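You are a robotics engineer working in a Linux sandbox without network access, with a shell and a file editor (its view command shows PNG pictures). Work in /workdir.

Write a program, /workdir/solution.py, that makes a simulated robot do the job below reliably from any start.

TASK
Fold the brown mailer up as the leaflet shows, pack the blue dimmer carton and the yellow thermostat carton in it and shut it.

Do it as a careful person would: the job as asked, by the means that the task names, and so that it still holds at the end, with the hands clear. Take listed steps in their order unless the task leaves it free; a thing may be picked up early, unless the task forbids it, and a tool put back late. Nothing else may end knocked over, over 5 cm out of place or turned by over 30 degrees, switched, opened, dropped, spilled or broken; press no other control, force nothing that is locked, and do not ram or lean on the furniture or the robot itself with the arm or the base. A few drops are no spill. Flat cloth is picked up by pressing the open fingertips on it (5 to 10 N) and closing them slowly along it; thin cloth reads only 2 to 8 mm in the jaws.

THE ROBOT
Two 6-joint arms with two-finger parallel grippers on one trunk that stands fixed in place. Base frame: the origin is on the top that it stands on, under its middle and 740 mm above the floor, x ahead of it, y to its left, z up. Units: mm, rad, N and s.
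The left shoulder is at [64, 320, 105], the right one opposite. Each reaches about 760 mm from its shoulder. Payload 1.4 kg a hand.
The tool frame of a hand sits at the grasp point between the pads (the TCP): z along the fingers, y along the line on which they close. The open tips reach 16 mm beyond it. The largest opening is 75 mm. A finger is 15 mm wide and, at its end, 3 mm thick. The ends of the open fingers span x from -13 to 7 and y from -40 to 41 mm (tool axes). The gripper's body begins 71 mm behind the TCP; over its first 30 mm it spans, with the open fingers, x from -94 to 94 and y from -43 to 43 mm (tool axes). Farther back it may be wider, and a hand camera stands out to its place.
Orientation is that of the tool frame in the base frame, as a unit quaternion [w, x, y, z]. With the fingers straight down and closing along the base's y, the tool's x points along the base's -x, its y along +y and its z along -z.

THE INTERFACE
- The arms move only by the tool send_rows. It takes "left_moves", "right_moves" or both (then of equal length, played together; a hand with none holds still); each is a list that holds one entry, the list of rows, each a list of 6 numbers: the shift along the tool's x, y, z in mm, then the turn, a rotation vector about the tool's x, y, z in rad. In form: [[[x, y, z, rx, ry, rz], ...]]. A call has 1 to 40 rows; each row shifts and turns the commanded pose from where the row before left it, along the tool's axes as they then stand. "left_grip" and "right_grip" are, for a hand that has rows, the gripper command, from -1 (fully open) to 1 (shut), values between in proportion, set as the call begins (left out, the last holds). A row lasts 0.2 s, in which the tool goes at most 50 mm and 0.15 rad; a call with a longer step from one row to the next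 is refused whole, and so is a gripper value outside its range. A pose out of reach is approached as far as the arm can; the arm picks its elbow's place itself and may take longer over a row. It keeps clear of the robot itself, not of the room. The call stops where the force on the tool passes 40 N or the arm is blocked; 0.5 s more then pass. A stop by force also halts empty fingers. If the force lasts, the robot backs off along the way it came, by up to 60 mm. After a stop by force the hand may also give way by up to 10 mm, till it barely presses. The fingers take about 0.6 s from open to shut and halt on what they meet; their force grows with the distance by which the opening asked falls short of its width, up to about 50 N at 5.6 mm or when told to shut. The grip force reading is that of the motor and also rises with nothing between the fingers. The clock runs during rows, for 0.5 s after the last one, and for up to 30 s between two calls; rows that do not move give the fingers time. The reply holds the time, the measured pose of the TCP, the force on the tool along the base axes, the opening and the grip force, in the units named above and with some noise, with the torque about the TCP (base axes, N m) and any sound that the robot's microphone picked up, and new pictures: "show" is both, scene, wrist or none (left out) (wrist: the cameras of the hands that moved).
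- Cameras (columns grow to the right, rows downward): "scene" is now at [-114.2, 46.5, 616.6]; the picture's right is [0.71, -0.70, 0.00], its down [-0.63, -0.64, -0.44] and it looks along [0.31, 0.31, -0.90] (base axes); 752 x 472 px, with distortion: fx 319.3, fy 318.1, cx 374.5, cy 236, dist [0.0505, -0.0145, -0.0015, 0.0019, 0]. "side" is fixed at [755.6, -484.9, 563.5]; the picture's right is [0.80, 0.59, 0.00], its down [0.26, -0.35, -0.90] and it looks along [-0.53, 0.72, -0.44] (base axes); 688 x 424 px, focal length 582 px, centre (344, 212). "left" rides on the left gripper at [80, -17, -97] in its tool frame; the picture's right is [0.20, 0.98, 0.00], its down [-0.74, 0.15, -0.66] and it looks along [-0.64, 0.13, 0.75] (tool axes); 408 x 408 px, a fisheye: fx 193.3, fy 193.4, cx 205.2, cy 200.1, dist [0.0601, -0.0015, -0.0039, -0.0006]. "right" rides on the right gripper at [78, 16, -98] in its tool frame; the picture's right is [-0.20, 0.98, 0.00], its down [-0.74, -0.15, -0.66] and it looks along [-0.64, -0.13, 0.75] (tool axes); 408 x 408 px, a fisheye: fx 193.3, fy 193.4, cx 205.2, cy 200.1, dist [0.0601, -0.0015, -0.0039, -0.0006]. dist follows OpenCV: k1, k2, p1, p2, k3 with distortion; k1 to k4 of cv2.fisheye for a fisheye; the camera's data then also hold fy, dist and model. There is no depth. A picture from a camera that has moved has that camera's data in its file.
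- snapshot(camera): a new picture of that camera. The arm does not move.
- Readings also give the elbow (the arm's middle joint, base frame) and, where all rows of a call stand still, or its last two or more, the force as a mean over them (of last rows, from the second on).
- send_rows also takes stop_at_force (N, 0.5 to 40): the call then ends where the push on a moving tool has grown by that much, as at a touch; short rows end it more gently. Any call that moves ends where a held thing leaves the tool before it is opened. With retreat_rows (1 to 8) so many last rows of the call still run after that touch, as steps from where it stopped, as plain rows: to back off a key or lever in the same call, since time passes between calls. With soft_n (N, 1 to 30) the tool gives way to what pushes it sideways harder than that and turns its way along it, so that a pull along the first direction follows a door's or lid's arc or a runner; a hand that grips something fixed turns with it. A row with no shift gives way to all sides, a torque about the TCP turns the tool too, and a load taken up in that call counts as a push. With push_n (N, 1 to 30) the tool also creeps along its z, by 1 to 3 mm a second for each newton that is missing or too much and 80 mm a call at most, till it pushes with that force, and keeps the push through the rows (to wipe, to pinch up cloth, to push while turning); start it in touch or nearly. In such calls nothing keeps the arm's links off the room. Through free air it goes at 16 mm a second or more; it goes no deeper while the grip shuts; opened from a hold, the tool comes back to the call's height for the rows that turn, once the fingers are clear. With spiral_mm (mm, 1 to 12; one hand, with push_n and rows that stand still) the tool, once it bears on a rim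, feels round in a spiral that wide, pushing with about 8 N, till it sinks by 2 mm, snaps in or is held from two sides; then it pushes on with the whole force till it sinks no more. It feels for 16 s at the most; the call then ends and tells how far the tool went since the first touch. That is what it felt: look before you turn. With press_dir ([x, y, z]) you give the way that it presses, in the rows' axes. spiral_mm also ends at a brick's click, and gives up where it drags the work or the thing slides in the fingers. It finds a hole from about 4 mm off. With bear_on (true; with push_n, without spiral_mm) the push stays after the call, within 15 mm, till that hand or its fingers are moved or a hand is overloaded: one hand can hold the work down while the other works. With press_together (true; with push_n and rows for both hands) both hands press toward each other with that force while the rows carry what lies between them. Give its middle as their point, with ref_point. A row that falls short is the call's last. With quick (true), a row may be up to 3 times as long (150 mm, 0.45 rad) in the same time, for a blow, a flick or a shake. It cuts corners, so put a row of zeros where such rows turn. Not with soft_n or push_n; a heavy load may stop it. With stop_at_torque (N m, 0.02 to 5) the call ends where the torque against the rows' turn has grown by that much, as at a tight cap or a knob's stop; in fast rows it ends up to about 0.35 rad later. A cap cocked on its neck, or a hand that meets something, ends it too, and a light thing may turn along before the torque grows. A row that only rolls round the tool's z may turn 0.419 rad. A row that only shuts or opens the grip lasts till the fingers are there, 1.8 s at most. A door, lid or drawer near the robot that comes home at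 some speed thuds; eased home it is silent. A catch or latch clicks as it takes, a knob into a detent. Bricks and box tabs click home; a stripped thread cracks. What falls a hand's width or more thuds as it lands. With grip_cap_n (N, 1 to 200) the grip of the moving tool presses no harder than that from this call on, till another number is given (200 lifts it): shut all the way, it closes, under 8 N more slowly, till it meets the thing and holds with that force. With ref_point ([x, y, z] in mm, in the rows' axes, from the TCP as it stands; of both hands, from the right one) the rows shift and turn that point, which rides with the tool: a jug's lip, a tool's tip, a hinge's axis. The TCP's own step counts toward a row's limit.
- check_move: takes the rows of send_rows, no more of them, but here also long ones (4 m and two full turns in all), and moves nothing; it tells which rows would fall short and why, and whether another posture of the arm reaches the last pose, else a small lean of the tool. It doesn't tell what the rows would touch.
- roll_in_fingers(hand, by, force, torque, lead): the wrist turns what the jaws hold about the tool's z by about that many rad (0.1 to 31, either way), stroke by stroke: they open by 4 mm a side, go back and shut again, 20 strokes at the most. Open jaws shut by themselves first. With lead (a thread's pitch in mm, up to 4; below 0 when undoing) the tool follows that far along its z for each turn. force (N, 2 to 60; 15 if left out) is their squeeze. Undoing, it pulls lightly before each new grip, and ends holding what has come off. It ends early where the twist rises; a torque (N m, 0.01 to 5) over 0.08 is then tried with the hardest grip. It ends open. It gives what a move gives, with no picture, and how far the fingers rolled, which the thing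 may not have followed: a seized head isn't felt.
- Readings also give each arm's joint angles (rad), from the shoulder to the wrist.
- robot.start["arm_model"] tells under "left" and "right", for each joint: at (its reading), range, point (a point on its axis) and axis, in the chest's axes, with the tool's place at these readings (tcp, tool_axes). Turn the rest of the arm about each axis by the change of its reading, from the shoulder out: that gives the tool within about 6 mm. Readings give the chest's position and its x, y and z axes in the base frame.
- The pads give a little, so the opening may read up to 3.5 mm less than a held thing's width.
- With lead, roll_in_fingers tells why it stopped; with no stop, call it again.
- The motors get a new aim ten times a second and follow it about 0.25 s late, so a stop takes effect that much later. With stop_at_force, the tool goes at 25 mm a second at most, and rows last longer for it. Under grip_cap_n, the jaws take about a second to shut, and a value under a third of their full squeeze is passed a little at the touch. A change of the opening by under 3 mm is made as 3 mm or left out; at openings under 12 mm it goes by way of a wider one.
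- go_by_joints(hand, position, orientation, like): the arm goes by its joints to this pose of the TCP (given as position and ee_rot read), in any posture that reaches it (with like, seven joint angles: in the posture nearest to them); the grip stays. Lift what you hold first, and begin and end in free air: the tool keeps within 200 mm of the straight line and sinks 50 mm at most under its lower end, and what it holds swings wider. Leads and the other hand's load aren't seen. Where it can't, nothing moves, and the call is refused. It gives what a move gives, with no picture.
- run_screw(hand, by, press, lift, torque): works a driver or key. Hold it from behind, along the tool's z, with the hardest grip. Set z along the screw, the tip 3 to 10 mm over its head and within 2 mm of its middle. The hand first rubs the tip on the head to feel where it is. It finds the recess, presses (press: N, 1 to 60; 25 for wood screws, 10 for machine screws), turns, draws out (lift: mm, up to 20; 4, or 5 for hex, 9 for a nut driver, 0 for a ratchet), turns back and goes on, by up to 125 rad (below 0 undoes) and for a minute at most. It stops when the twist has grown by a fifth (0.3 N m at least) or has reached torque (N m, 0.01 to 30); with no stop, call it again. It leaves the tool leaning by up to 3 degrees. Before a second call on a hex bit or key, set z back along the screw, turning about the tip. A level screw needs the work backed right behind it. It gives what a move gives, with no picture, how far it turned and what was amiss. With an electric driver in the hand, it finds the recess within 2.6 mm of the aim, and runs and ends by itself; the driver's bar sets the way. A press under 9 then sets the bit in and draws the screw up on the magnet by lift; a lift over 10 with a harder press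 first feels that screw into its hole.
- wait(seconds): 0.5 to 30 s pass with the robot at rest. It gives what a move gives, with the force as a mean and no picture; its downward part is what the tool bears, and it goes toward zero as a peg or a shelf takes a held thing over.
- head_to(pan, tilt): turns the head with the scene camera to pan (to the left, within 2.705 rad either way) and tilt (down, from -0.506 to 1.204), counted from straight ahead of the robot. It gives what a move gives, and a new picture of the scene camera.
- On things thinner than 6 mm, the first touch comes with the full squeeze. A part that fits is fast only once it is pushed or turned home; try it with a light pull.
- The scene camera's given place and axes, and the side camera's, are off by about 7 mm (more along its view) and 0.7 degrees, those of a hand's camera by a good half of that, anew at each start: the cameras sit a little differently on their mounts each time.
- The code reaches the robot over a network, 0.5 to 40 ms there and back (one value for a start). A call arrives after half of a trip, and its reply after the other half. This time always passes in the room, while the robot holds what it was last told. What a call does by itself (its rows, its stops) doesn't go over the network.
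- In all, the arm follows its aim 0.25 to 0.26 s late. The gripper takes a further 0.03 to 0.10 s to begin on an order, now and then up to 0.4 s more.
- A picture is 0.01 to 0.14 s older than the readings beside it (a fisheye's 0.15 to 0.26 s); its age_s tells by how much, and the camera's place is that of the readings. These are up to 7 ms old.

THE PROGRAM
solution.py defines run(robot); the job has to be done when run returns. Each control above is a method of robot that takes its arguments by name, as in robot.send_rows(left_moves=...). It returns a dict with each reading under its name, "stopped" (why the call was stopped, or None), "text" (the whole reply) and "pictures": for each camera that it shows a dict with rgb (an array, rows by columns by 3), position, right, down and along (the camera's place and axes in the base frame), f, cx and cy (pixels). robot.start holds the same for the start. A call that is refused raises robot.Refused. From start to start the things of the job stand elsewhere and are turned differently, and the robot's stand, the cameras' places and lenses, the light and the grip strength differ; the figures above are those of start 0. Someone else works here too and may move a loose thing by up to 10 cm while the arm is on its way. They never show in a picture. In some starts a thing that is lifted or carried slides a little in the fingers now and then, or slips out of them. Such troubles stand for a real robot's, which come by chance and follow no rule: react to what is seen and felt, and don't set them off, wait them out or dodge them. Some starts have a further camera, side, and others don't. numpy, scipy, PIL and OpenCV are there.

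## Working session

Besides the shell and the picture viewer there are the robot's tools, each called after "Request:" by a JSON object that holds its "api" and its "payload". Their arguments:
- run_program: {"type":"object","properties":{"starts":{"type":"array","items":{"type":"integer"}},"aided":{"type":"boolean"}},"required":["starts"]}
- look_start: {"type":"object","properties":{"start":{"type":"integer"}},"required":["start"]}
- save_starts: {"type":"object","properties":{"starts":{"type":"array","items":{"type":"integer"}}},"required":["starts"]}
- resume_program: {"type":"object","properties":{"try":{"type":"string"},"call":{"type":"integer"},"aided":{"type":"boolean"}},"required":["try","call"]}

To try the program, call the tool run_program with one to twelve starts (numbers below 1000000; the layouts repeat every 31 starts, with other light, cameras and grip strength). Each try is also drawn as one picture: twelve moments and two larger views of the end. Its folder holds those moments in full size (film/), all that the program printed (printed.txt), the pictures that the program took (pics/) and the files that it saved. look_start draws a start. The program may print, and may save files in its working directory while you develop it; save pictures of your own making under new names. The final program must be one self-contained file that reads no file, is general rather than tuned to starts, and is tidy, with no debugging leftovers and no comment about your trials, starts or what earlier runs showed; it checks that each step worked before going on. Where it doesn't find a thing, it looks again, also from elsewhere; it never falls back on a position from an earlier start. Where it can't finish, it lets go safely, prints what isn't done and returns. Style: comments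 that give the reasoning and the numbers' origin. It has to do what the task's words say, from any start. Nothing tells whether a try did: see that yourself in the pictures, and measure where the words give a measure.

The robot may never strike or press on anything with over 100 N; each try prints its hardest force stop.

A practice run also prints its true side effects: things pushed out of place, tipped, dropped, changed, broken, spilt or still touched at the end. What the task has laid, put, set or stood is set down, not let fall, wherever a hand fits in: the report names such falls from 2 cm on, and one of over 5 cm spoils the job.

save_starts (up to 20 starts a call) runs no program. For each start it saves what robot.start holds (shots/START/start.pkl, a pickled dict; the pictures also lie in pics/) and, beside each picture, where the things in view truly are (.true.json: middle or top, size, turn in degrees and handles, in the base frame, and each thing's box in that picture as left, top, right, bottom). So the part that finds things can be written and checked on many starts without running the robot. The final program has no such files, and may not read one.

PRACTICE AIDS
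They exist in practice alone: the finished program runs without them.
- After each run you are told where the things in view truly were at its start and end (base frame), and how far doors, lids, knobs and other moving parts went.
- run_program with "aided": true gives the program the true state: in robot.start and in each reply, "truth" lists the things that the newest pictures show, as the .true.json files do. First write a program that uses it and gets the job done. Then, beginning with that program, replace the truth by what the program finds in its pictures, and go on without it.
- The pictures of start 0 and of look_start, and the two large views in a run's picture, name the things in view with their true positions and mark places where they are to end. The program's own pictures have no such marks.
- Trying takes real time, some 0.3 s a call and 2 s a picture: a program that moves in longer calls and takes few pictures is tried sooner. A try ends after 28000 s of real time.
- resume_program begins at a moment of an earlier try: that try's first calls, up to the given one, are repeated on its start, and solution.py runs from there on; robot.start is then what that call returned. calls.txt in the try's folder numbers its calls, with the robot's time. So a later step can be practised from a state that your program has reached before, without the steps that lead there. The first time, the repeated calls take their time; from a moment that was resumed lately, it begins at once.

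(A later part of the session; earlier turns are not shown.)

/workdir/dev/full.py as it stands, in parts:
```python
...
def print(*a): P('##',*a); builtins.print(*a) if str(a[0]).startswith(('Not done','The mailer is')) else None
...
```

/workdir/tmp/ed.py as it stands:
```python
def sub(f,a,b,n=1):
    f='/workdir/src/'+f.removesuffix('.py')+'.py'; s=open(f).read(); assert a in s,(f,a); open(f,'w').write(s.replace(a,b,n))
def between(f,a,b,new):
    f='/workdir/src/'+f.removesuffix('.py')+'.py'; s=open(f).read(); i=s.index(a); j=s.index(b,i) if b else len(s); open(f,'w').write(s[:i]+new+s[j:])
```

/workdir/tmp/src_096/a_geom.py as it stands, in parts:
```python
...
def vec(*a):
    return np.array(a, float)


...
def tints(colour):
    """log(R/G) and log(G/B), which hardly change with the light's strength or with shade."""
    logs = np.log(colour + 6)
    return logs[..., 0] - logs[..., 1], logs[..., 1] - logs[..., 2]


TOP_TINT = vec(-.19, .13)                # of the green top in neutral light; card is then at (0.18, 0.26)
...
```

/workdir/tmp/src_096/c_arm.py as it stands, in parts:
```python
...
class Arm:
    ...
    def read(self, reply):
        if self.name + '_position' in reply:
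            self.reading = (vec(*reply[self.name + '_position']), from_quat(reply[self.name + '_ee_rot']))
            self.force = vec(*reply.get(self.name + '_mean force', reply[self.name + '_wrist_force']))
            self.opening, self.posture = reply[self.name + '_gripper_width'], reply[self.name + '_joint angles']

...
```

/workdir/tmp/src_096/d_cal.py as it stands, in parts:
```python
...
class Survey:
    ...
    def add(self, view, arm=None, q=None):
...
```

```bash
cd /workdir; cat src/f_fold.py
```

```text
# ------------------------------------------------------------------ folding

SET = 25      # rows: held for 5 s, a crease comes to rest at 0.6 of the angle that it was bent to


class Rehearsal:
    """Stands in for the Body, moves nothing, and notes the worst strain of a step. That is 0 if it can be done as written,
    and 1 if a hand has to lean by 12 degrees, or if hand or card all but touch something or leave the table."""

    rehearses = True

    def __init__(self, body, room, obstacles, limit):
        self.arms, self.other, self.room, self.obstacles, self.limit = body.arms, body.other, room, obstacles, limit
        self.strain, self.clicks, self.poses, self.places, self.openings = 0, 0, {}, {}, {}

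    def suffer(self, strain):
        self.strain = max(self.strain, strain)
        if strain > self.limit:
            raise Trouble('no room')

    def gaps(self, points):
        return self.obstacles.query(points, distance_upper_bound=70)[0]

    def lay(self, mailer):
        """The mailer lies there, and the hands are away. The finished box is pressed on near its back wall,
        and work on its lid pushes it back by up to 25 mm."""
        cloud, self.places = mailer.cloud(), {}
        self.suffer((45 - self.room.support([placed(mailer.pose, (0, 62, 0)) if len(mailer.locked) == 2 else cloud.mean(0)])) / 40)
        self.suffer(2.2 - self.gaps(cloud).min() / 12)
        gaps = cdist(cloud, POSTS[:, :3]) - POSTS[:, 3]
        self.suffer(max(.35 - gaps[:, 0].min() / 80, 1.5 - gaps[cloud[:, 2] > 8].min(initial=99) / 12))

    def move(self, paths, grip=(), **_):
        self.openings.update(grip)
        paths = {arm: poses if isinstance(poses, list) else [poses] for arm, poses in paths.items()}
        for poses in zip(*paths.values()):
            for arm, pose in zip(paths, poses):
                if -1 < pose[0][2] < 5:
                    self.suffer((30 - self.room.support([pose[0]])) / 25)
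                last, self.poses[arm] = self.poses.get(arm, pose), pose
                if np.linalg.norm(pose[0] - last[0]) > 70:
                    self.suffer(arm.nearest(part_way(last, pose, .5))[1] / (12 * RAD))
                q, lean = arm.nearest(pose)
                self.suffer(lean / (12 * RAD))
                balls, self.places[arm] = arm.balls(q, self.openings.get(arm) or 0), arm_balls(q, arm.shoulder, self.openings.get(arm) or 0)
                if pose[0][2] > -8:                                       # a pose under the table only stands for a push
                    self.suffer(1 - (self.gaps(balls[:, :3]) - balls[:, 3]).min() / 20)
            if len(self.places) == 2:                                     # the robot refuses by where it reads its arms to be
                self.suffer((8 - gap_between(*self.places.values())) / 16)

    def travel(self, arm, pose, opening):
        self.poses[arm] = pose
        self.move({arm: pose}, {arm: opening})

    def touch(self, poses, known=True):
        self.move(poses)

    def wait(self, seconds):
        pass

    def holds(self, arm, least=0):
        return True

    def where(self, arm, expected):
        return expected


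class Hand:
    """One hand at the mailer. Steps are written in mailer axes; side = -1 mirrors them in X.
    A waypoint is (point, attitude) or (point, attitude, force). The point is that of the trailing fingertip.
    An attitude is (tilt, toward, camera, pitch): the first three as for tool(), and by the pitch the
    fingertips swing away from the camera's side. Where toward is None, or the attitude is given as the tool's axes,
    the point lies midway between the fingertips."""

    def __init__(self, body, arm, mailer, side):
        self.body, self.arm, self.mailer, self.side, self.opening = body, arm, mailer, side, 0

    def partner(self):
        return Hand(self.body, self.body.other(self.arm), self.mailer, self.side)

    def axes(self):
        return rot_z(self.mailer.pose[2]) @ np.diag([self.side, 1, 1])

    def pose(self, point, attitude, force=None):
        R = attitude
        if isinstance(attitude, tuple):
            tilt, toward, camera, pitch = attitude
            R = tool(tilt, toward or 0, camera) @ rot([0, -pitch * RAD, 0])
            if toward is not None:
                point = point + R[:, 1] * np.sign(R[:2, 1] @ (cosd(toward), sind(toward))) * self.opening / 2
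        pose = placed(self.mailer.pose, [0, 0, 0]) + self.axes() @ point, self.axes() @ R * (1, self.side, 1)
        return pose if force is None else self.arm.loaded(pose, self.axes() @ force)

    def miss(self, point, attitude):
        """From a waypoint to where the fingertips are, in mailer axes."""
        expected = self.pose(point, attitude)[0]
        return self.axes().T @ (self.body.where(self.arm, expected) - expected)

    def go(self, *waypoints, opening=None, **options):
        if opening is not None:
            self.opening, options['grip'] = opening, {self.arm: opening}
        self.body.move({self.arm: [self.pose(*w) for w in waypoints]}, **options)

    def follow(self, *waypoints, **options):
        """Go through waypoints one at a time, and make up at each for what the fingertips fell short by at the last:
        the creases' forces are known only roughly, and the arm is soft. One that is missed by far is tried once more."""
        lag = np.zeros(3)
        for point, attitude, *force in waypoints:
            for _ in range(2):
                self.go((point + lag, attitude, *force), **options)
                miss = self.miss(point, attitude)
                lag -= .8 * miss
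                lag *= min(1, 30 / (np.linalg.norm(lag) + 1e-9))
                if np.linalg.norm(miss) < 9:
                    break
        return lag

    def reach(self, point, attitude, opening=0):
        self.opening = opening or 0
        self.body.travel(self.arm, self.pose(point, attitude), opening)

    def touch(self, point, attitude, known=True):
        self.body.touch({self.arm: self.pose(point, attitude)}, known)

    def bear(self, point, attitude, force):
        """Set the fingertips on the card from right above and press on it."""
        self.go((point + 8 * UP, attitude), step=15, rest=0)
        self.go((point, attitude), (point, attitude, force), step=7)

    def grip(self, point, attitude, what):
        self.go((point, attitude), opening=0, rest=3)
        if not self.body.holds(self.arm):
            raise Trouble(f'the fingers missed the {what}')


def hand_at(body, mailer, side):
    """The hand that works on one side of the mailer, when its lid is away from the robot."""
    return Hand(body, body.arms[side > 0], mailer, side)


class Crease:
    """A level crease, by one of its points and the way in which its panel lies when flat."""

    def __init__(self, point, away, height=MID):
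        self.point, self.away = vec(*point, height), vec(*away, 0)

    def ray(self, angle):
        return self.away * cosd(angle) + UP * sind(angle)

    def at(self, angle, radius, outside=0):
        """A point of the panel when it is folded to `angle`, or a point so far off its outer side."""
        return self.point + self.ray(angle) * radius - self.ray(angle + 90) * outside

    def push(self, angle, radius, attitude, force=0, down=0):
        """The waypoint of a fingertip that pushes the panel to `angle`."""
        return self.at(angle, radius, 3), attitude, self.ray(angle + 90) * force - down * UP


def prise(hand, crease, length, angle, ways):
    """Lift a flap that lies flat by its bare edge, far enough to leave it standing a little open. No fingertip fits under
    the card, so it is pushed against the edge, over thrice as hard as it has to lift, and holds by friction.
    The ways (attitude, opening, push) are tried in turn."""
    def edge(a, push, lift, inward=0):
        return crease.at(a, length + 2 - inward, .5), attitude, crease.ray(a + 90) * lift - crease.ray(a) * push

    before = crease.at(0, length + 14, .5)
    for attitude, opening, push in ways:
        if opening != hand.opening:
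            hand.go((before + 25 * UP, attitude), opening=opening, rest=2)
        hand.touch(before, attitude)
        # It slides up to the edge while it bears on the table, so that it meets the edge at its very foot.
        hand.go((before, attitude, -4 * UP), edge(0, 4, -4, 8), edge(0, push, -4), step=8)
        hand.go(*(edge(a, push, 3) for a in np.linspace(0, angle, 4)[1:]), step=14)
        # Had it slipped off, the push would have carried the hand some 4 mm a newton past the edge.
        point, _, force = edge(angle, push, 3)
        ray = point + hand.miss(point, attitude) - crease.point
        held, short = np.linalg.norm(ray) > length - 2 * push, angle * RAD - np.arctan2(ray[2], ray @ crease.away)
        hand.body.note(f'prised {opening} {held}')
        if held and short > 4 * RAD:
            hand.go((point + crease.ray(angle + 90) * min(1.2 * short * length, 22), attitude, force), step=10)
        back = [edge(angle - 8, 0, 0)] if held else [(edge(min(angle + 15, 42), 0, 0)[0], attitude)]
        hand.go(*back, (edge(angle - 8, 0, 0, -20 - opening / 2)[0], attitude), (before + (8 + opening / 2) * crease.away + 25 * UP, attitude),
                step=20)
        if held:
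            return
    raise Trouble('a flap could not be lifted by its edge')


def take_edge(hand, crease, length, attitude, depth, what):
    """Grip a panel whose edge stands off the table. The wide jaws come down round the edge, which may stand up to 30 degrees
    high. The hand cannot lie flatter than 36 degrees, so one finger then goes under the edge and lifts the panel that far."""
    hand.opening = 72
    hand.go((crease.at(0, length + 17) + 60 * UP, attitude), rest=0)
    hand.go((crease.at(0, length + 14) + 50 * UP, attitude), (crease.at(0, length + 16) + 9 * UP, attitude), step=12, rest=0, opening=72)
    hand.go((crease.at(0, length - 16) + 9 * UP, attitude), step=10, rest=0, opening=50)
    hand.go(*((crease.at(a, length - 25), attitude) for a in (12, 24, 36)), (crease.at(36, length - depth), attitude), step=16)
    hand.body.note('under')
    hand.grip(crease.at(38, length - depth), attitude, what)


def press_over(wall, toward, pitch, tilts):
    """Waypoints that press a wall on to 155 degrees, from where it springs back to upright. From 140 degrees on its
    ears bear on the side flaps, so that takes 30 N; the push is kept so steep that the mailer does not slide."""
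    return [wall.push(a, 50, (tilt, toward, 0, pitch), force, down)
            for tilt, (a, force, down) in zip(tilts, ((135, 5, 4), (146, 12, 5), (155, 24, 4)))]


def lid_side(mailer):
    """The walls are raised with the lid to the robot's right (1) or to its left (-1)."""
    return 1 if np.cos(mailer.pose[2]) < 0 else -1


def raise_back_wall(body, mailer):
    """Stand the back wall up, and leave the front wall a little open."""
    side = lid_side(mailer)
    front, back = (Hand(body, arm, mailer, side) for arm in body.arms[::side])
    floor, front_wall, back_wall = Crease((-52, 59), (0, -1)), Crease((-52, -59), (0, -1)), Crease((-15, 59), (0, 1))

    # The back wall's crease is broken first, by lifting the floor. A crease is weaker once it has been bent;
    # lifted from the lid's end, the lid's own crease would give and the wall would never rise.
    on_wall, steep, upright = vec(-20, 92, 4), (15, -90, 0, 8), (4, 90, 0, 3)
    unbroken = mailer.angles['back'] < 28                             # else an earlier try has got farther
    tilt = mailer.angles['back' if unbroken else 'floor']
    slope = tilt + mailer.angles['front']

    def gripped(angle, tilt=0, radius=30):
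        return floor.at(tilt, 118) + front_wall.ray(angle) * radius, (90 - angle, 90, 0, 8)

    waiting = [(vec(0, 220, 150), (25, -90, 0, 15)), (vec(0, 310, 110), (40, -90, 0, 20))]
    back.reach(*((on_wall + 45 * UP, steep) if unbroken else waiting[1]))
    front.reach(*((floor.at(0, 210) + 45 * UP, upright) if slope < 12 else (gripped(slope, tilt, 95)[0], gripped(max(slope, 38))[1], 50)))
    if unbroken:
        back.bear(on_wall, steep, vec(0, -5, -26))
    if unbroken and slope < 12:                                       # the pad of an open finger holds best
        prise(front, floor, 180.3, 39, [((9, 90, 0, 3), opening, push) for opening, push in ((56, 11), (56, 14), (0, 13))])
    # That leaves the front wall's edge in the air. Gripped and brought down again, it holds the mailer.
    # If its own crease has been bent, the floor will not rise with its edge, and is lifted by that grip.
    stiff = unbroken and mailer.angles['front'] < 12
    if slope >= 38:
        front.go((gripped(slope, tilt)[0] - 25 * front_wall.ray(slope + 90), gripped(slope)[1]), step=15)
        front.grip(*gripped(slope, tilt), 'front wall')
    elif stiff:
        take_edge(front, floor, 180.3, gripped(38)[1], 32, 'front wall')
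    else:
        take_edge(front, Crease(floor.at(tilt, 118)[:2], (0, -1), floor.at(tilt, 118)[2]), 62.3, gripped(38)[1], 32, 'front wall')
    tilts = (38, 25, 12) if stiff else (14, 28, 42, 28, 14) if unbroken else (tilt * .66, tilt * .33)
    front.go(*(gripped(40, tilt) for tilt in (*tilts, 0)), (*gripped(40), -5 * UP), step=12)
    if unbroken:
        back.go((on_wall, steep), (on_wall + 60 * UP, steep), *waiting)
    front.go((*gripped(55), vec(0, 8, -20)), step=10)
    body.note('held')

    # The back wall has no free edge: swung up by the tuck, it leaves room under the lid to push the wall itself.
    chain, low = Crease((10, 59), (0, 1)), (52, -90, 0, 14)

    def swung(angle, radius):
        return chain.at(angle, radius), (min(90 - angle, 54), -90, 0, min(14 + angle / 2, 30))

    if mailer.angles['back'] < 30:
        take_edge(back, chain, 232.5, low, 45, 'tuck')
        back.go(*(swung(a, 187) for a in (50, 65, 80, 95, 80, 65, 50)), step=22, rest=0)
        back.go(swung(48, 186), opening=40, rest=2)
        back.go(swung(46, 265), (vec(10, 305, 110), (48, -90, 0, 25)))
    back.go((vec(5, 295, 50), low), (vec(0, 250, 35), low), (vec(-15, 130, 22), low), (vec(-15, 90, 42), low), back_wall.push(88, 52, low),
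            back_wall.push(105, 52, low, 4), opening=0, step=15)
    body.note('pushed')
    front.go((*gripped(35), vec(0, 10, -16)), step=10)                 # ducks under the lid
    back.go(back_wall.push(120, 51, (44, -90, 0, 14), 4, 2), *press_over(back_wall, -90, 14, (36, 30, 26)), step=7, rest=SET)
    body.note('pressed')
    back.go(*(back_wall.push(a, 50, (tilt, -90, 0, 14)) for a, tilt in ((140, 34), (120, 44), (100, 52))),
            (vec(-15, 110, 45), low), (vec(0, 215, 50), low), step=15)
    front.go(gripped(35), step=12, rest=0)
    front.go((front_wall.at(24, 34, 2), gripped(38)[1]), opening=40, rest=1)
    front.go((front_wall.at(28, 85), gripped(38)[1]), (vec(-30, -190, 55), (40, 90, 0, 8)))
    mailer.angles.update(floor=0, back=88, front=24)


def raise_front_wall(body, mailer):
    """Push the front wall over, from under its raised edge. The holder stands on the floor, before the lid."""
    side = lid_side(mailer)
    hand, holder = (Hand(body, arm, mailer, side) for arm in body.arms[::side])
    wall, low = Crease((-54, -59), (0, -1)), (46, 90, 0, 4)
    on_floor, steep = vec(61, 6, 4), (18, 180, 0, 18)
    hand.reach(wall.at(0, 95) + 35 * UP, low)
    holder.reach(on_floor + vec(10, 0, 70), steep)
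    holder.bear(on_floor, steep, vec(0, -3, -25))
    body.note('held')
    hand.go((wall.at(0, 76) + 11 * UP, low), (wall.at(0, 51) + 11 * UP, low), step=10, rest=0)
    # The push is led downward, which keeps the mailer from turning away, and near the edge, which leaves it room to.
    hand.follow(*(wall.push(a, radius, low, force, down) for a, radius, force, down in (
        (40, 52, 3, 0), (60, 53, 5, 1), (80, 54, 5, 2), (100, 54, 5, 2), (120, 55, 5, 2), (137, 55, 6, 1))), step=8)
    hand.go(wall.push(146, 55, (41, 90, 0, 4), 15, 2), wall.push(150, 55, (41, 90, 0, 4), 24, 2), step=8, rest=SET)
    body.note('pressed')
    hand.go(*(wall.push(a, 50, low) for a in (140, 120, 95)), (wall.at(50, 70), low), (wall.at(40, 120), (35, 90, 0, 8)), step=15)
    holder.go((on_floor, steep), (on_floor + vec(10, 0, 70), steep))
    mailer.angles['front'] = 88


def carry(body, mailer, way, arm, side, x):
    """Take the mailer by its standing front wall and slide it through the poses of a way."""
    hand, wall, angle = Hand(body, arm, mailer, side), Crease((x, -59), (0, -1)), min(mailer.angles['front'], 90)
    attitude = (90 - angle, 90, 0, 15)
    hand.reach(wall.at(angle, 90, 25), attitude, 50)
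    hand.go((wall.at(angle, 35, 25), attitude), step=15, rest=0)
    hand.grip(wall.at(angle, 35), attitude, 'front wall')
    path = []
    for mailer.pose in way:
        path.append(hand.pose(wall.at(angle, 35) + 2 * UP, attitude))
    body.move({hand.arm: path}, step=15)
    hand.go((wall.at(angle, 34, 20), attitude), opening=40, rest=2)
    hand.go((wall.at(angle, 90, 20), attitude))
```

```bash
cd /workdir; sed -n 1,45p src/b3_see.py; cat dev/harness.py dev/full.py; ls runs/096_start145
```

```text
# ------------------------------------------------------------------ seeing the mailer

SLABS = {name: vec(*((x, y, z) for x, y in panel[3] for z in (.4, 2.6))) for name, panel in PANELS.items()}


class Plan:
    """A picture redrawn on a level plane, in square cells. The grid is laid askew, so that no edge of a thing that
    stands square to the robot runs along it."""

    def __init__(self, view, points, margin, cell, height=0):
        self.eye, self.cell, self.height, self.axes, self.corner = view.t, cell, height, rot_z(.4), np.zeros(2)
        spots = self.cells(points)
        self.corner = spots.min(0) - margin / cell
        u, v = np.meshgrid(*(np.arange(n) for n in np.ptp(spots, axis=0) + 2 * margin / cell))
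        self.points = self.place(np.dstack([u, v]))
        self.pixels = view.project(self.points).astype(np.float32)
        self.colour = self.redraw(view.smooth)
        self.seen = self.redraw(np.ones(view.smooth.shape[:2])) > .99
        red, yellow = tints(self.colour)
        self.warmth, lit = red + yellow, self.colour.max(2) > 35
        self.green = lit & (red < -.09) & (yellow > -.05)
        self.blue = lit & (yellow < -.22) & (red < -.17)
        self.yellow = lit & (yellow > .68) & (red < .4)

    def redraw(self, image):
        return cv2.remap(image.astype(np.float32), self.pixels, None, cv2.INTER_LINEAR)

    def grown(self, mask, by):
        disc = cv2.getStructuringElement(cv2.MORPH_ELLIPSE, (2 * int(np.ceil(by / self.cell)) + 1,) * 2)
        return cv2.dilate(np.uint8(mask), disc) > 0

    def filled(self, mask, by):
        """A mask without its holes and gaps of up to twice `by` mm."""
        return ~self.grown(~self.grown(mask, by), by)

    def cells(self, points):
        """The cells in which points show."""
        rays = np.asarray(points) - self.eye
        return ((self.eye + rays * (self.height - self.eye[2]) / rays[..., 2:]) @ self.axes)[..., :2] / self.cell - self.corner

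    def place(self, cells):
        return ((np.asarray(cells) + self.corner) * self.cell) @ self.axes[:, :2].T + self.height * UP

    def covered(self, *clouds):

# ================================================================== DEV HARNESS
import pickle, time, traceback
np.set_printoptions(precision=1, suppress=True, linewidth=220)
_OUT = open('out.txt', 'w')
import builtins
def P(*a): builtins.print(*a, file=_OUT, flush=True)
class Spy:
    def __init__(s, robot):
        s._r = robot; s.start = robot.start; s.Refused = robot.Refused; s.T = {}; s.log = []; s.n = 0; s.t = 0; s.body = None; s.tag = ''
        s.note('start', {}, robot.start)
    def note(s, name, k, r):
        s.t = r.get('t', s.t)
        if r.get('truth'):
            s.T = {t['name'].replace('brown mailer ', ''): t for t in r['truth']}
            if 'brown mailer' in s.T: s.M = s.T['brown mailer']
        cm = {a.name: (a.command, a.offset.copy(), a.mount) for a in s.body.arms} if s.body else None
        s.log.append(dict(n=s.n, name=name, tag=s.tag, args={a: b for a, b in k.items() if 'moves' not in a}, reply=dict(r), cmd=cm))
        if r.get('stopped') or 'out of reach' in r.get('text', ''):
            P(f'  !! call {s.n} {s.tag}:', (r.get('stopped') or [l for l in r['text'].split('\n') if 'reach' in l][0])[:260])
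        for l in r.get('text', '').split('\n'):
            if any(w in l for w in ('sound', 'click', 'heard', 'thud')): P(f'  ~~ call {s.n} {s.tag}:', l[:160])
    def __getattr__(s, name):
        def f(**k):
            r = getattr(s._r, name)(**k); s.n += 1; s.note(name, k, r); return r
        return f
    def pose(s): return vec(*s.M['centre'][:2], s.M['yaw'] * RAD)
    def ang(s, n): return s.T[n]['now'] if n in s.T else float('nan')
    def hinges(s):
        sh = lambda n: ''.join(w[0] for w in n.split())
        return ' '.join(f"{sh(n)}={v['now']:.0f}" for n, v in sorted(s.T.items()) if abs(v.get('now', 0)) > 1.5)
    def rep(s, tag, *arms):
        t = f'{s.n} {tag}:'
        if hasattr(s, 'M'):
            m = s.pose(); Rm = rot_z(m[2]); c = vec(m[0], m[1], 0)
            for a in arms:
                p = a.pose()[0]
                t += f" {a.name[0]} {Rm.T @ (p - c)} e{Rm.T @ (p - a.aim()[0])} F{Rm.T @ a.force} w{a.opening:.0f}"
            t += f" | M{s.M['centre'][:2]} {s.M['yaw']} t{s.M['tilt']} " + s.hinges()
        P(t)
def main(f):
    def run(robot):
        spy = Spy(robot); t0 = time.process_time()
        try: f(spy)
        except Exception as e: P('EXC', ' < '.join(f'{f.name}:{f.lineno}' for f in traceback.extract_tb(e.__traceback__)[:0:-1]), repr(e)[:200])
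        P(f'calls {spy.n} t {spy.t} cpu {time.process_time() - t0:.0f}', time.strftime('%H:%M:%S'))
        pickle.dump(spy.log, open('log.pkl', 'wb'))
    return run
# dev hooks for the whole job
import builtins
def print(*a): P('##',*a); builtins.print(*a) if str(a[0]).startswith(('Not done','The mailer is')) else None
SH={'front':'f','back':'b','lid':'l','tuck':'t'}
def short(n): return SH.get(n) or ''.join(w[0] for w in n[:-1].split())+n[-1]
def truth_angles(r):
    out={}
    for n,v in r.T.items():
        if 'now' not in v: continue
        w=n.split(); sd={'right':'+','left':'-'}.get(w[0],''); k=' '.join(w[1:] if sd else w)
        k={'front wall':'front','back wall':'back','tuck flap':'tuck','outer wall':'outer','wall top':'top','inner wall':'inner','lid wing':'wing'}.get(k,k)
        out[k+sd]=v['now']
    return out
def _seen(b,m,doubt,shown):
    r=b.robot; T=truth_angles(r); s=f'{r.n} t{r.t:.0f} seen {m.pose[:2].round()} {wrap(m.pose[2])/RAD:.0f} d{doubt:.3f} s{shown:.2f}'
    if hasattr(r,'M'): e=m.pose-r.pose(); s+=f" e{e[:2]} {wrap(e[2])/RAD:.1f}"+(f" TILT{r.M['tilt']}" if r.M['tilt']>2 else '')
    import sys
    if sys._getframe(1).f_code.co_name=='look':
        fixed=[n for sd in m.locked for n in side_creases(sd)]
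        s+=' '+' '.join(f"{short(n)}{a:.0f}"+(f"({T[n]:.0f})" if n in T and abs(T[n]-a)>4 else '') for n,a in m.angles.items() if n!='floor' and n not in fixed and max(abs(a),abs(T.get(n,0)))>6)
        if m.locked: s+=f' L{sorted(m.locked)}'
    else: s='   '+s
    P(s)
Body.seen=_seen
Body.surveyed=lambda b,S:P('survey',[S.count(a) for a in (None,*b.arms)],*[a.offset/([RAD]*6+[1]*3) for a in b.arms],b.head_shift,((S.poses[-1]-b.robot.pose()+[0,0,np.pi])%[1e9,1e9,2*np.pi]*[0,0,1/RAD]-[0,0,180])[2:] if hasattr(b.robot,'M') else '',(S.poses[-1]-b.robot.pose())[:2] if hasattr(b.robot,'M') else '')
Body.planned=lambda b,step,cost,goal,least:P(f'   plan {step.name}: here {cost:.2f}'+('' if goal is None else f' -> {(goal*[1,1,1/RAD]).round()} {least:.2f}')+f' cpu{time.process_time():.0f}')
def _begin(b,step):
    r=b.robot; r.tag=step.name; P(f'== {r.n} t{r.t:.0f} {step.name} #{len(step.tried_at)}')
    j=r.job; pickle.dump(dict(n=r.n,arms=[(a.offset,a.mount,a.command) for a in b.arms],head=b.head_shift,m=vars(j.mailer),room=vars(j.room),cartons=[vars(c) for c in j.cartons],step=step.name),open(f'state{r.n}.pkl','wb'))
Body.begin=_begin
def _cs(b,c,exp):
    t=b.robot.T.get(c.name); P(f'   carton {c.colour} {c.pose[:2]} {c.pose[2]/RAD:.0f} foot{c.foot} w{c.size[0]} vs head {(c.pose-exp)*[1,1,1/RAD]}',c.pose[:2]-t['centre'][:2] if t else '')
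Body.carton_seen=_cs
NOTES=(); LATEST=1e11
def _note(b,tag,*a):
    r=b.robot
    if r.tag.startswith(NOTES):
        r.rep('      '+tag,*[a for a in b.arms if a.pose()[0][2]<108 or abs(a.pose()[0][1])<300])
Body.note=_note; Rehearsal.note=lambda *a:None
_Job=Job
class Job(_Job):
    def __init__(s,r): P('wall',time.strftime('%H:%M:%S')); assert time.time()<LATEST; super().__init__(r); r.job=s; r.body=s.body
run=main(run)
calls.txt
film
film.png
log.pkl
out.txt
pics
printed.txt
solution.py
```

```bash
cd /workdir; cat > tmp/hdr.py <<'E'
import glob,pickle,sys,numpy as np
exec(''.join(open(f).read() for f in sorted(glob.glob('/workdir/src/*.py'))))
np.set_printoptions(precision=2,suppress=True,linewidth=200)
E
cat > tmp/t21.py <<'E'
exec(open('/workdir/tmp/hdr.py').read())
L=pickle.load(open('runs/096_start145/log.pkl','rb'))
for e in L[:4]:
    for k,p in e['reply'].get('pictures',{}).items():
        c=cv2.GaussianBlur(p['rgb'].astype(np.float32),(0,0),.7)
        px=c[::4,::4][c[::4,::4,1]>60]; r,y=tints(px)
        H,xe,ye=np.histogram2d(r,y,40,[(-.5,.5),(-.3,.7)])
        idx=np.argsort(-H.ravel())[:5]
        print(e['n'],k,[(round(xe[i//40]+.0125,2),round(ye[i%40]+.0125,2),int(H.ravel()[i])) for i in idx])
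E
python3 tmp/t21.py; ls shots | wc -l; ls shots | tr '\n' ' '; sed -n 1,131p src/b4_room.py
```

```text
0 scene [(np.float64(0.16), np.float64(0.14), 4178), (np.float64(-0.04), np.float64(0.21), 2515), (np.float64(0.19), np.float64(0.14), 2261), (np.float64(0.16), np.float64(0.11), 2183), (np.float64(-0.06), np.float64(0.21), 1339)]
0 right [(np.float64(0.06), np.float64(0.06), 2336), (np.float64(-0.16), np.float64(0.14), 643), (np.float64(-0.11), np.float64(0.16), 560), (np.float64(-0.11), np.float64(0.14), 508), (np.float64(0.09), np.float64(0.06), 450)]
0 left [(np.float64(0.11), np.float64(0.09), 1794), (np.float64(0.26), np.float64(0.31), 999), (np.float64(0.11), np.float64(0.06), 533), (np.float64(0.24), np.float64(0.31), 431), (np.float64(-0.11), np.float64(0.16), 373)]
0 side [(np.float64(0.04), np.float64(0.06), 2342), (np.float64(0.01), np.float64(0.06), 1858), (np.float64(-0.19), np.float64(0.16), 1068), (np.float64(0.04), np.float64(0.09), 1005), (np.float64(0.06), np.float64(0.06), 930)]
1 scene [(np.float64(0.16), np.float64(0.14), 4100), (np.float64(-0.04), np.float64(0.21), 2782), (np.float64(0.19), np.float64(0.14), 1905), (np.float64(-0.06), np.float64(0.21), 1377), (np.float64(0.14), np.float64(0.14), 1133)]
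2 scene [(np.float64(0.19), np.float64(0.14), 2594), (np.float64(0.16), np.float64(0.14), 2340), (np.float64(-0.04), np.float64(0.21), 1843), (np.float64(-0.01), np.float64(0.24), 1620), (np.float64(0.21), np.float64(0.16), 1041)]
3 scene [(np.float64(0.19), np.float64(0.14), 3259), (np.float64(-0.04), np.float64(0.21), 2147), (np.float64(-0.01), np.float64(0.24), 2037), (np.float64(-0.06), np.float64(0.21), 1719), (np.float64(0.21), np.float64(0.16), 716)]
31
0 1 10 11 12 13 14 15 16 17 18 19 2 20 21 22 23 24 25 26 27 28 29 3 30 4 5 6 7 8 9 

# ------------------------------------------------------------------ the table and what else stands on it

MAST = np.c_[np.linspace((25, 0, 0), (-181, 0, 612), 24), np.full(24, 32)]                 # as balls
FEET = vec((25, 0, 0, 48), *((60, y + dy, 0, 55) for y in (-300, 300) for dy in (-70, 0, 70)))   # the mast's and the arms' plates
POSTS = np.vstack([MAST[:6], [(60, y, z, 45) for y in (-300, 300) for z in (20, 60, 100)]])   # flat card passes under them
WORK = vec(300, 0, 0)                    # where both hands can work on the box


def patches(mask, least):
    """The connected parts of a mask that have at least so many cells."""
    _, labels, stats, _ = cv2.connectedComponentsWithStats(np.uint8(mask))
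    return [labels == k for k in np.argsort(-stats[1:, 4]) + 1 if stats[k, 4] >= least]


def columns(points, heights):
    return np.array([(x, y, z) for x, y, _ in points for z in heights]).reshape(-1, 3)


class Room:
    """The table's outline, the low things on it (the board) and the tall ones (the leaflet), from the head's pictures."""

    def __init__(self, views, blanks):
        plans = [Plan(view, vec([-500, -950, 0], [-500, 950, 0], [850, -950, 0], [850, 950, 0]), 0, 7) for view in views]
        plan, green = plans[0], np.any([p.green & p.seen for p in plans], 0)
        green = np.any(patches(~plan.filled(~green, 28), 150), 0)        # without thin things of a like colour, such as a rack's posts
        if not green.any():
            raise Trouble('the table cannot be seen')
        self.outline = cv2.boxPoints(cv2.minAreaRect(np.float32(plan.points[green][:, :2])))

        open_to = [p.seen & ~p.behind(view.balls) for p, view in zip(plans, views)]
        things = np.any(open_to, 0) & ~green & ~plan.grown(np.any([plan.draw(blank.pose, {}) for blank in blanks], 0), 7)
        things &= ~plan.grown(~plan.covered(self.area()), 14)
        coloured = np.any([free & ((p.warmth > .3) | p.blue) for p, free in zip(plans, open_to)], 0)
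        low = plan.filled(~plan.filled(~(things & coloured), 7), 14)
        tall = np.any([things & False] + patches(~plan.filled(~(things & ~low), 21), 300), 0)
        self.patches = [plan.points[patch] for patch in patches(low, 20)]
        points = [columns(patch[::2], (5,)) for patch in self.patches]
        # There is no depth, so the leaflet is taken to fill all that it hides. Its stand is 260 mm high and leans back by 30 degrees.
        for rim in cv2.findContours(np.uint8(tall), cv2.RETR_EXTERNAL, cv2.CHAIN_APPROX_NONE)[0]:
            foot = plan.place(rim[::3, 0])
            points += [foot + z * (UP + .5 * unit(foot.mean(0))) for z in range(0, 271, 30)]
        points = np.vstack(points + list(self.surroundings(plans, open_to, green)))
        self.points = points[np.hypot(points[:, 0] - 150, abs(points[:, 1]) - 200) < 700]

    def surroundings(self, plans, open_to, green):
        """Walls and furniture by the table's edges. There are none by a long edge that the robot works at, nor under its mast."""
        light = np.max([free * p.colour[..., 1] / np.median(p.colour[p.green & p.seen, 1]) for p, free in zip(plans, open_to)], 0)
        plan = plans[0]
        for a, b in zip(self.area(), np.roll(self.area(), 1, 0)):
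            long, off = np.linalg.norm(b - a) > cv2.arcLength(self.outline, True) / 4, to_segment(plan.points, a, b)
            if (to_segment(np.array([WORK, -100 * unit(WORK)]), a, b) > (220 * long, 80)).all():
                rim, farther = (light[green & (light > 0) & (abs(off - middle) < width)] for middle, width in ((16, 9), (90, 20)))
                if not len(rim) or np.median(rim) < .92 * np.median(farther):      # a wall takes a sixth of the light from the rim
                    yield columns(a + np.arange(-200, np.linalg.norm(b - a) + 200, 40)[:, None] * unit(b - a), range(0, 481, 40))
                else:                                                              # the floor is brighter than the top, a rack darker
                    for patch in patches((off < 60) & ~plan.covered(self.area()) & (light > 0) & (light < .7), 12):
                        yield columns(plan.points[patch][::8], range(0, 481, 40))

    def cloud(self):
        return self.points

    def area(self):
        return np.pad(self.outline, ((0, 0), (0, 1)))

    def support(self, points):
        """How far (mm) the least of the points lies within the table's edge."""
        return min(cv2.pointPolygonTest(self.outline, (float(x), float(y)), True) for x, y, _ in points)

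    def on_board(self, point):
        return any(cv2.pointPolygonTest(cv2.convexHull(np.float32(patch[:, :2])), tuple(map(float, point[:2])), True) > 0
                   for patch in self.patches)


def find_blank(views):
    """The flat blank, from the picture that shows it best."""
    found = []
    for view in views:
        blank = Mailer((200, 0, 0))
        Sighting(view, blank.cloud(), 420, 6).shift(blank, range(0, 360, 4))
        sighting = Sighting(view, blank.cloud(), 50, 2)
        sighting.refine(blank, {}, (4, 3, 2, 1.5))
        doubt, shown = sighting.doubt(blank)
        found.append((shown - 5 * doubt, blank))
    score, blank = max(found, key=lambda pair: pair[0])
    return blank if score > .4 else None


class Carton:
    """A carton: its size as it lies (across, along, high), its pose with Y along it, and the height that it lies at."""

    def __init__(self, colour, name, size, berth):
        self.colour, self.name, self.berth = colour, f'{colour} {name} carton', berth
        self.flat = self.size = vec(*size)
        self.pose, self.foot, self.grasp, self.packed = None, 0, None, False

    def cloud(self):
        box = np.mgrid[-.5:.5:4j, -.5:.5:5j, 0:1:2j].reshape(3, -1).T
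        return np.zeros((0, 3)) if self.pose is None else placed(self.pose, box * self.size + self.foot * UP)

    def lies_in(self, mailer):
        return self.pose is not None and (abs(within(mailer.pose, self.pose * (1, 1, 0))[:2]) < (68, 36)).all()

    def find(self, view, area, room, mailer):
        """Look for the carton within an area, and tell whether it was found."""
        front_wall = placed(mailer.pose, [on_panel(mailer.angles, 'front', x, y) for x, y in PANELS['front'][3]])
        plan = Plan(view, area, 0, 4, 20)
        for patch in patches(plan.filled(getattr(plan, self.colour), 12) & plan.covered(area), 35)[:3]:
            middle = plan.points[patch].mean(0)
            near = Plan(view, [middle], 90, 1, 20)
            # The print is white, and in places runs nearly from edge to edge.
            mask = near.covered(*(near.points[part] for part in patches(near.filled(getattr(near, self.colour), 8), 300)[:1]))
            known = near.seen & (mask | ~(near.behind(view.balls) | near.covered(front_wall)))
            foot = 3 if (abs(within(mailer.pose, middle)[:2]) < (93, 59)).all() else 8 * room.on_board(middle)
            fits = []
            for size in (self.flat, self.flat[::-1]):             # it may have been knocked on to its side
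                corners = np.mgrid[-.5:.5:2j, -.5:.5:2j, 0:1:2j].reshape(3, -1).T * size + foot * UP

                def wrong(x):
                    drawn = near.covered(placed((x[0], x[1], x[2] / 40), corners))
                    return ((drawn != mask) & known).sum() / drawn.sum() + .25 * (drawn & ~known).sum() / drawn.sum()

                x = min((vec(*middle[:2], yaw * 40) for yaw in np.arange(0, np.pi, .2)), key=wrong)
                fit = minimize(wrong, x, method='Nelder-Mead', options={'initial_simplex': x + np.eye(4, 3) * 8, 'xatol': .3})
                fits.append((fit.fun + .06 * len(fits), fit.x / (1, 1, 40), size))
            misfit, pose, size = min(fits, key=lambda fit: fit[0])
            if misfit < .3:
                self.pose, self.size, self.foot = pose, size, foot
                return True
        return False
```

```bash
cd /workdir; ls runs | tail -80 | tr '\n' ' '; du -sh runs; cat > tmp/t22.py <<'E'
exec(open('/workdir/tmp/hdr.py').read())
import os
def cast(colour):
    pixels = colour[::4, ::4][colour[::4, ::4, 1] > 60]
    red, yellow = tints(pixels)
    counts = np.histogram2d(red, yellow, 60, [(-.5, .1), (-.15, .45)], weights=np.exp(np.minimum(yellow-red,.36)/.06))[0]
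    peak = np.unravel_index(cv2.GaussianBlur(counts, (0, 0), 2).argmax(), counts.shape) * vec(.01, .01) + (-.495, -.145)
    top = np.hypot(red - peak[0], yellow - peak[1]) < .06
    return vec(np.median(red[top]), np.median(yellow[top]))-TOP_TINT, top.sum()
seen=set();C=[]
for d in sorted(glob.glob('runs/*_start*'),reverse=True):
    s=int(d.split('start')[1])
    if s in seen or not os.path.exists(d+'/pics'): continue
    seen.add(s)
    for f in sorted(glob.glob(d+'/pics/000_*.png')):
        c=cv2.GaussianBlur(cv2.imread(f)[...,::-1].astype(np.float32),(0,0),.7)
        k,n=cast(c); C.append((s,f.split('_')[-1][:-4],*k,n))
for cam in ('scene','left','right','side'):
    A=np.array([c[2:] for c in C if c[1]==cam])
    if len(A): print(cam,len(A),A.mean(0),A.std(0),A.min(0),A.max(0), (A[:,1]-A[:,0]).min(), (A[:,1]-A[:,0]).max())
for c in C:
    if abs(c[2])>.11 or abs(c[3])>.11 or c[4]<400: print(c[0],c[1],np.array(c[2:]))
E
python3 tmp/t22.py; ls runs/096_start146/pics | head
```

```text
083_start1 084_start0 084_start11 084_start15 084_start2 084_start22 084_start25 084_start3 084_start4 084_start5 084_start6 084_start7 084_start8 085_start25 086_start25 087_start8 088_start0 088_start11 088_start15 088_start2 088_start22 088_start25 088_start3 088_start4 088_start5 088_start6 088_start7 088_start8 089_start0 090_start1 091_start14 091_start2 091_start23 091_start31 091_start34 091_start35 091_start38 091_start39 091_start42 091_start46 091_start5 091_start56 092_start42 093_start42 094_start62 094_start64 094_start65 094_start67 094_start70 094_start71 094_start73 094_start76 094_start77 094_start84 094_start85 094_start87 095_start100 095_start103 095_start105 095_start106 095_start108 095_start109 095_start110 095_start115 095_start94 095_start95 095_start97 095_start99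 096_start139 096_start142 096_start143 096_start144 096_start145 096_start146 096_start148 096_start150 096_start151 096_start152 096_start153 096_start154 11G	runs
scene 60 [   0.01    0.01 5989.42] [  0.04   0.03 895.24] [  -0.05   -0.07 3674.  ] [   0.15    0.08 8267.  ] -0.06916172027587891 0.04398601531982421
left 60 [   0.01    0.01 2340.88] [   0.03    0.02 1177.42] [ -0.08  -0.04 574.  ] [   0.07    0.06 4746.  ] -0.044329948425292975 0.05128257751464843
right 60 [   0.03    0.01 2535.98] [  0.04   0.03 727.37] [ -0.06  -0.08 899.  ] [   0.15    0.08 3867.  ] -0.08146411895751954 0.02693098068237304
side 60 [   0.01    0.02 3127.15] [   0.03    0.03 1041.1 ] [ -0.04  -0.03 456.  ] [   0.13    0.11 5894.  ] -0.03251440048217774 0.03514426231384277
151 right [   0.15    0.07 2193.  ]
145 scene [   0.15    0.08 4801.  ]
97 side [   0.13    0.11 3873.  ]
000_left.json
000_left.png
000_right.json
000_right.png
000_scene.json
000_scene.png
000_side.json
000_side.png
001_scene.json
001_scene.png
```

```bash
cd /workdir; cat > tmp/e1.py <<'E'
import sys; sys.path.insert(0,'/workdir/tmp')
from ed import *
sub('a_geom','''    pixels = colour[::4, ::4][colour[::4, ::4, 1] > 60]
    red, yellow = tints(pixels)
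    red, yellow = red[yellow - red > .2], yellow[yellow - red > .2]      # grey stays under that in any cast
    counts = np.histogram2d(red, yellow, 40, [(-.5, -.1), (-.1, .3)])[0]
    peak = np.unravel_index(cv2.GaussianBlur(counts, (0, 0), 2).argmax(), counts.shape) * vec(.01, .01) + (-.495, -.095)
    top = np.hypot(red - peak[0], yellow - peak[1]) < .06
    if top.sum() < 300:
''','''    red, yellow = tints(colour[::4, ::4][colour[::4, ::4, 1] > 60])
    greenness = np.exp(np.minimum(yellow - red, .36) / .06)              # in any cast the top weighs 50 times as much as grey or card
    counts = np.histogram2d(red, yellow, 60, [(-.5, .1), (-.15, .45)], weights=greenness)[0]
    peak = np.unravel_index(cv2.GaussianBlur(counts, (0, 0), 2).argmax(), counts.shape) * vec(.01, .01) + (-.495, -.145)
    top = np.hypot(red - peak[0], yellow - peak[1]) < .06
    if top.sum() < 300 or peak[1] - peak[0] < .17:
''')
E
python3 tmp/e1.py; cat > tmp/t23.py <<'E'
exec(open('/workdir/tmp/hdr.py').read())
def cast(colour):
    red, yellow = tints(colour[::4, ::4][colour[::4, ::4, 1] > 60])
    greenness = np.exp(np.minimum(yellow - red, .36) / .06)
    counts = np.histogram2d(red, yellow, 60, [(-.5, .1), (-.15, .45)], weights=greenness)[0]
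    peak = np.unravel_index(cv2.GaussianBlur(counts, (0, 0), 2).argmax(), counts.shape) * vec(.01, .01) + (-.495, -.145)
    top = np.hypot(red - peak[0], yellow - peak[1]) < .06
    return vec(np.median(red[top]), np.median(yellow[top]))-TOP_TINT, top.sum(), top.sum()<300 or peak[1]-peak[0]<.17
for d in sorted(glob.glob('runs/096_start*')):
    for cam in ('scene','left','right'):
        R=[cast(cv2.GaussianBlur(cv2.imread(f)[...,::-1].astype(np.float32),(0,0),.7)) for f in sorted(glob.glob(d+f'/pics/*_{cam}.png'))[::2 if cam=='scene' else 1]]
        K=np.array([r[0] for r in R]); med=np.median(K,0)
        print(d[-3:],cam,len(R),med,abs(K-med).max(0),min(r[1] for r in R),sum(r[2] for r in R))
E
python3 tmp/t23.py
```

```text
139 scene 15 [0.06 0.02] [0.02 0.01] 5834 0
139 left 7 [-0.05 -0.03] [0.01 0.  ] 934 0
139 right 6 [-0.02 -0.04] [0.01 0.01] 769 0
142 scene 32 [0.03 0.01] [0.01 0.01] 5447 0
142 left 9 [-0.01 -0.01] [0.02 0.01] 595 0
142 right 7 [-0.05 -0.08] [0.02 0.03] 395 0
143 scene 33 [0.04 0.04] [0.01 0.01] 6162 0
143 left 10 [0.01 0.  ] [0.01 0.01] 508 0
143 right 7 [-0.03 -0.03] [0.03 0.02] 420 0
144 scene 31 [-0.01  0.  ] [0.01 0.01] 4561 0
144 left 9 [0.05 0.02] [0.02 0.01] 680 0
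144 right 7 [0.04 0.01] [0.02 0.01] 661 0
145 scene 4 [0.16 0.09] [0.01 0.01] 4698 0
145 left 1 [0.07 0.04] [0. 0.] 1101 0
145 right 1 [0.07 0.01] [0. 0.] 2576 0
146 scene 36 [0.01 0.03] [0.01 0.01] 3122 0
146 left 7 [ 0.01 -0.01] [0.03 0.01] 550 0
146 right 9 [-0.    0.01] [0.01 0.01] 939 0
148 scene 41 [0.04 0.05] [0.01 0.01] 5459 0
148 left 9 [-0.02 -0.  ] [0.03 0.01] 341 0
148 right 7 [0.   0.02] [0.03 0.01] 391 0
150 scene 34 [-0.04 -0.02] [0.01 0.01] 4945 0
150 left 9 [0.03 0.02] [0.03 0.01] 485 0
150 right 7 [ 0.03 -0.01] [0.03 0.01] 484 0
151 scene 34 [0.02 0.02] [0.01 0.01] 3805 0
151 left 8 [ 0. -0.] [0.02 0.01] 514 0
151 right 9 [0.12 0.06] [0.04 0.03] 315 0
152 scene 32 [0.03 0.02] [0.01 0.01] 5167 0
152 left 9 [0.01 0.02] [0.02 0.01] 381 0
152 right 7 [0.07 0.05] [0.03 0.02] 401 0
153 scene 33 [-0.02  0.  ] [0.01 0.01] 5807 0
153 left 10 [-0.01 -0.01] [0.01 0.01] 492 0
153 right 7 [ 0.01 -0.01] [0.03 0.01] 612 0
154 scene 37 [-0.02 -0.  ] [0.01 0.01] 3978 0
154 left 9 [-0.01 -0.01] [0.01 0.02] 511 0
154 right 7 [0.03 0.02] [0.04 0.03] 427 0
```

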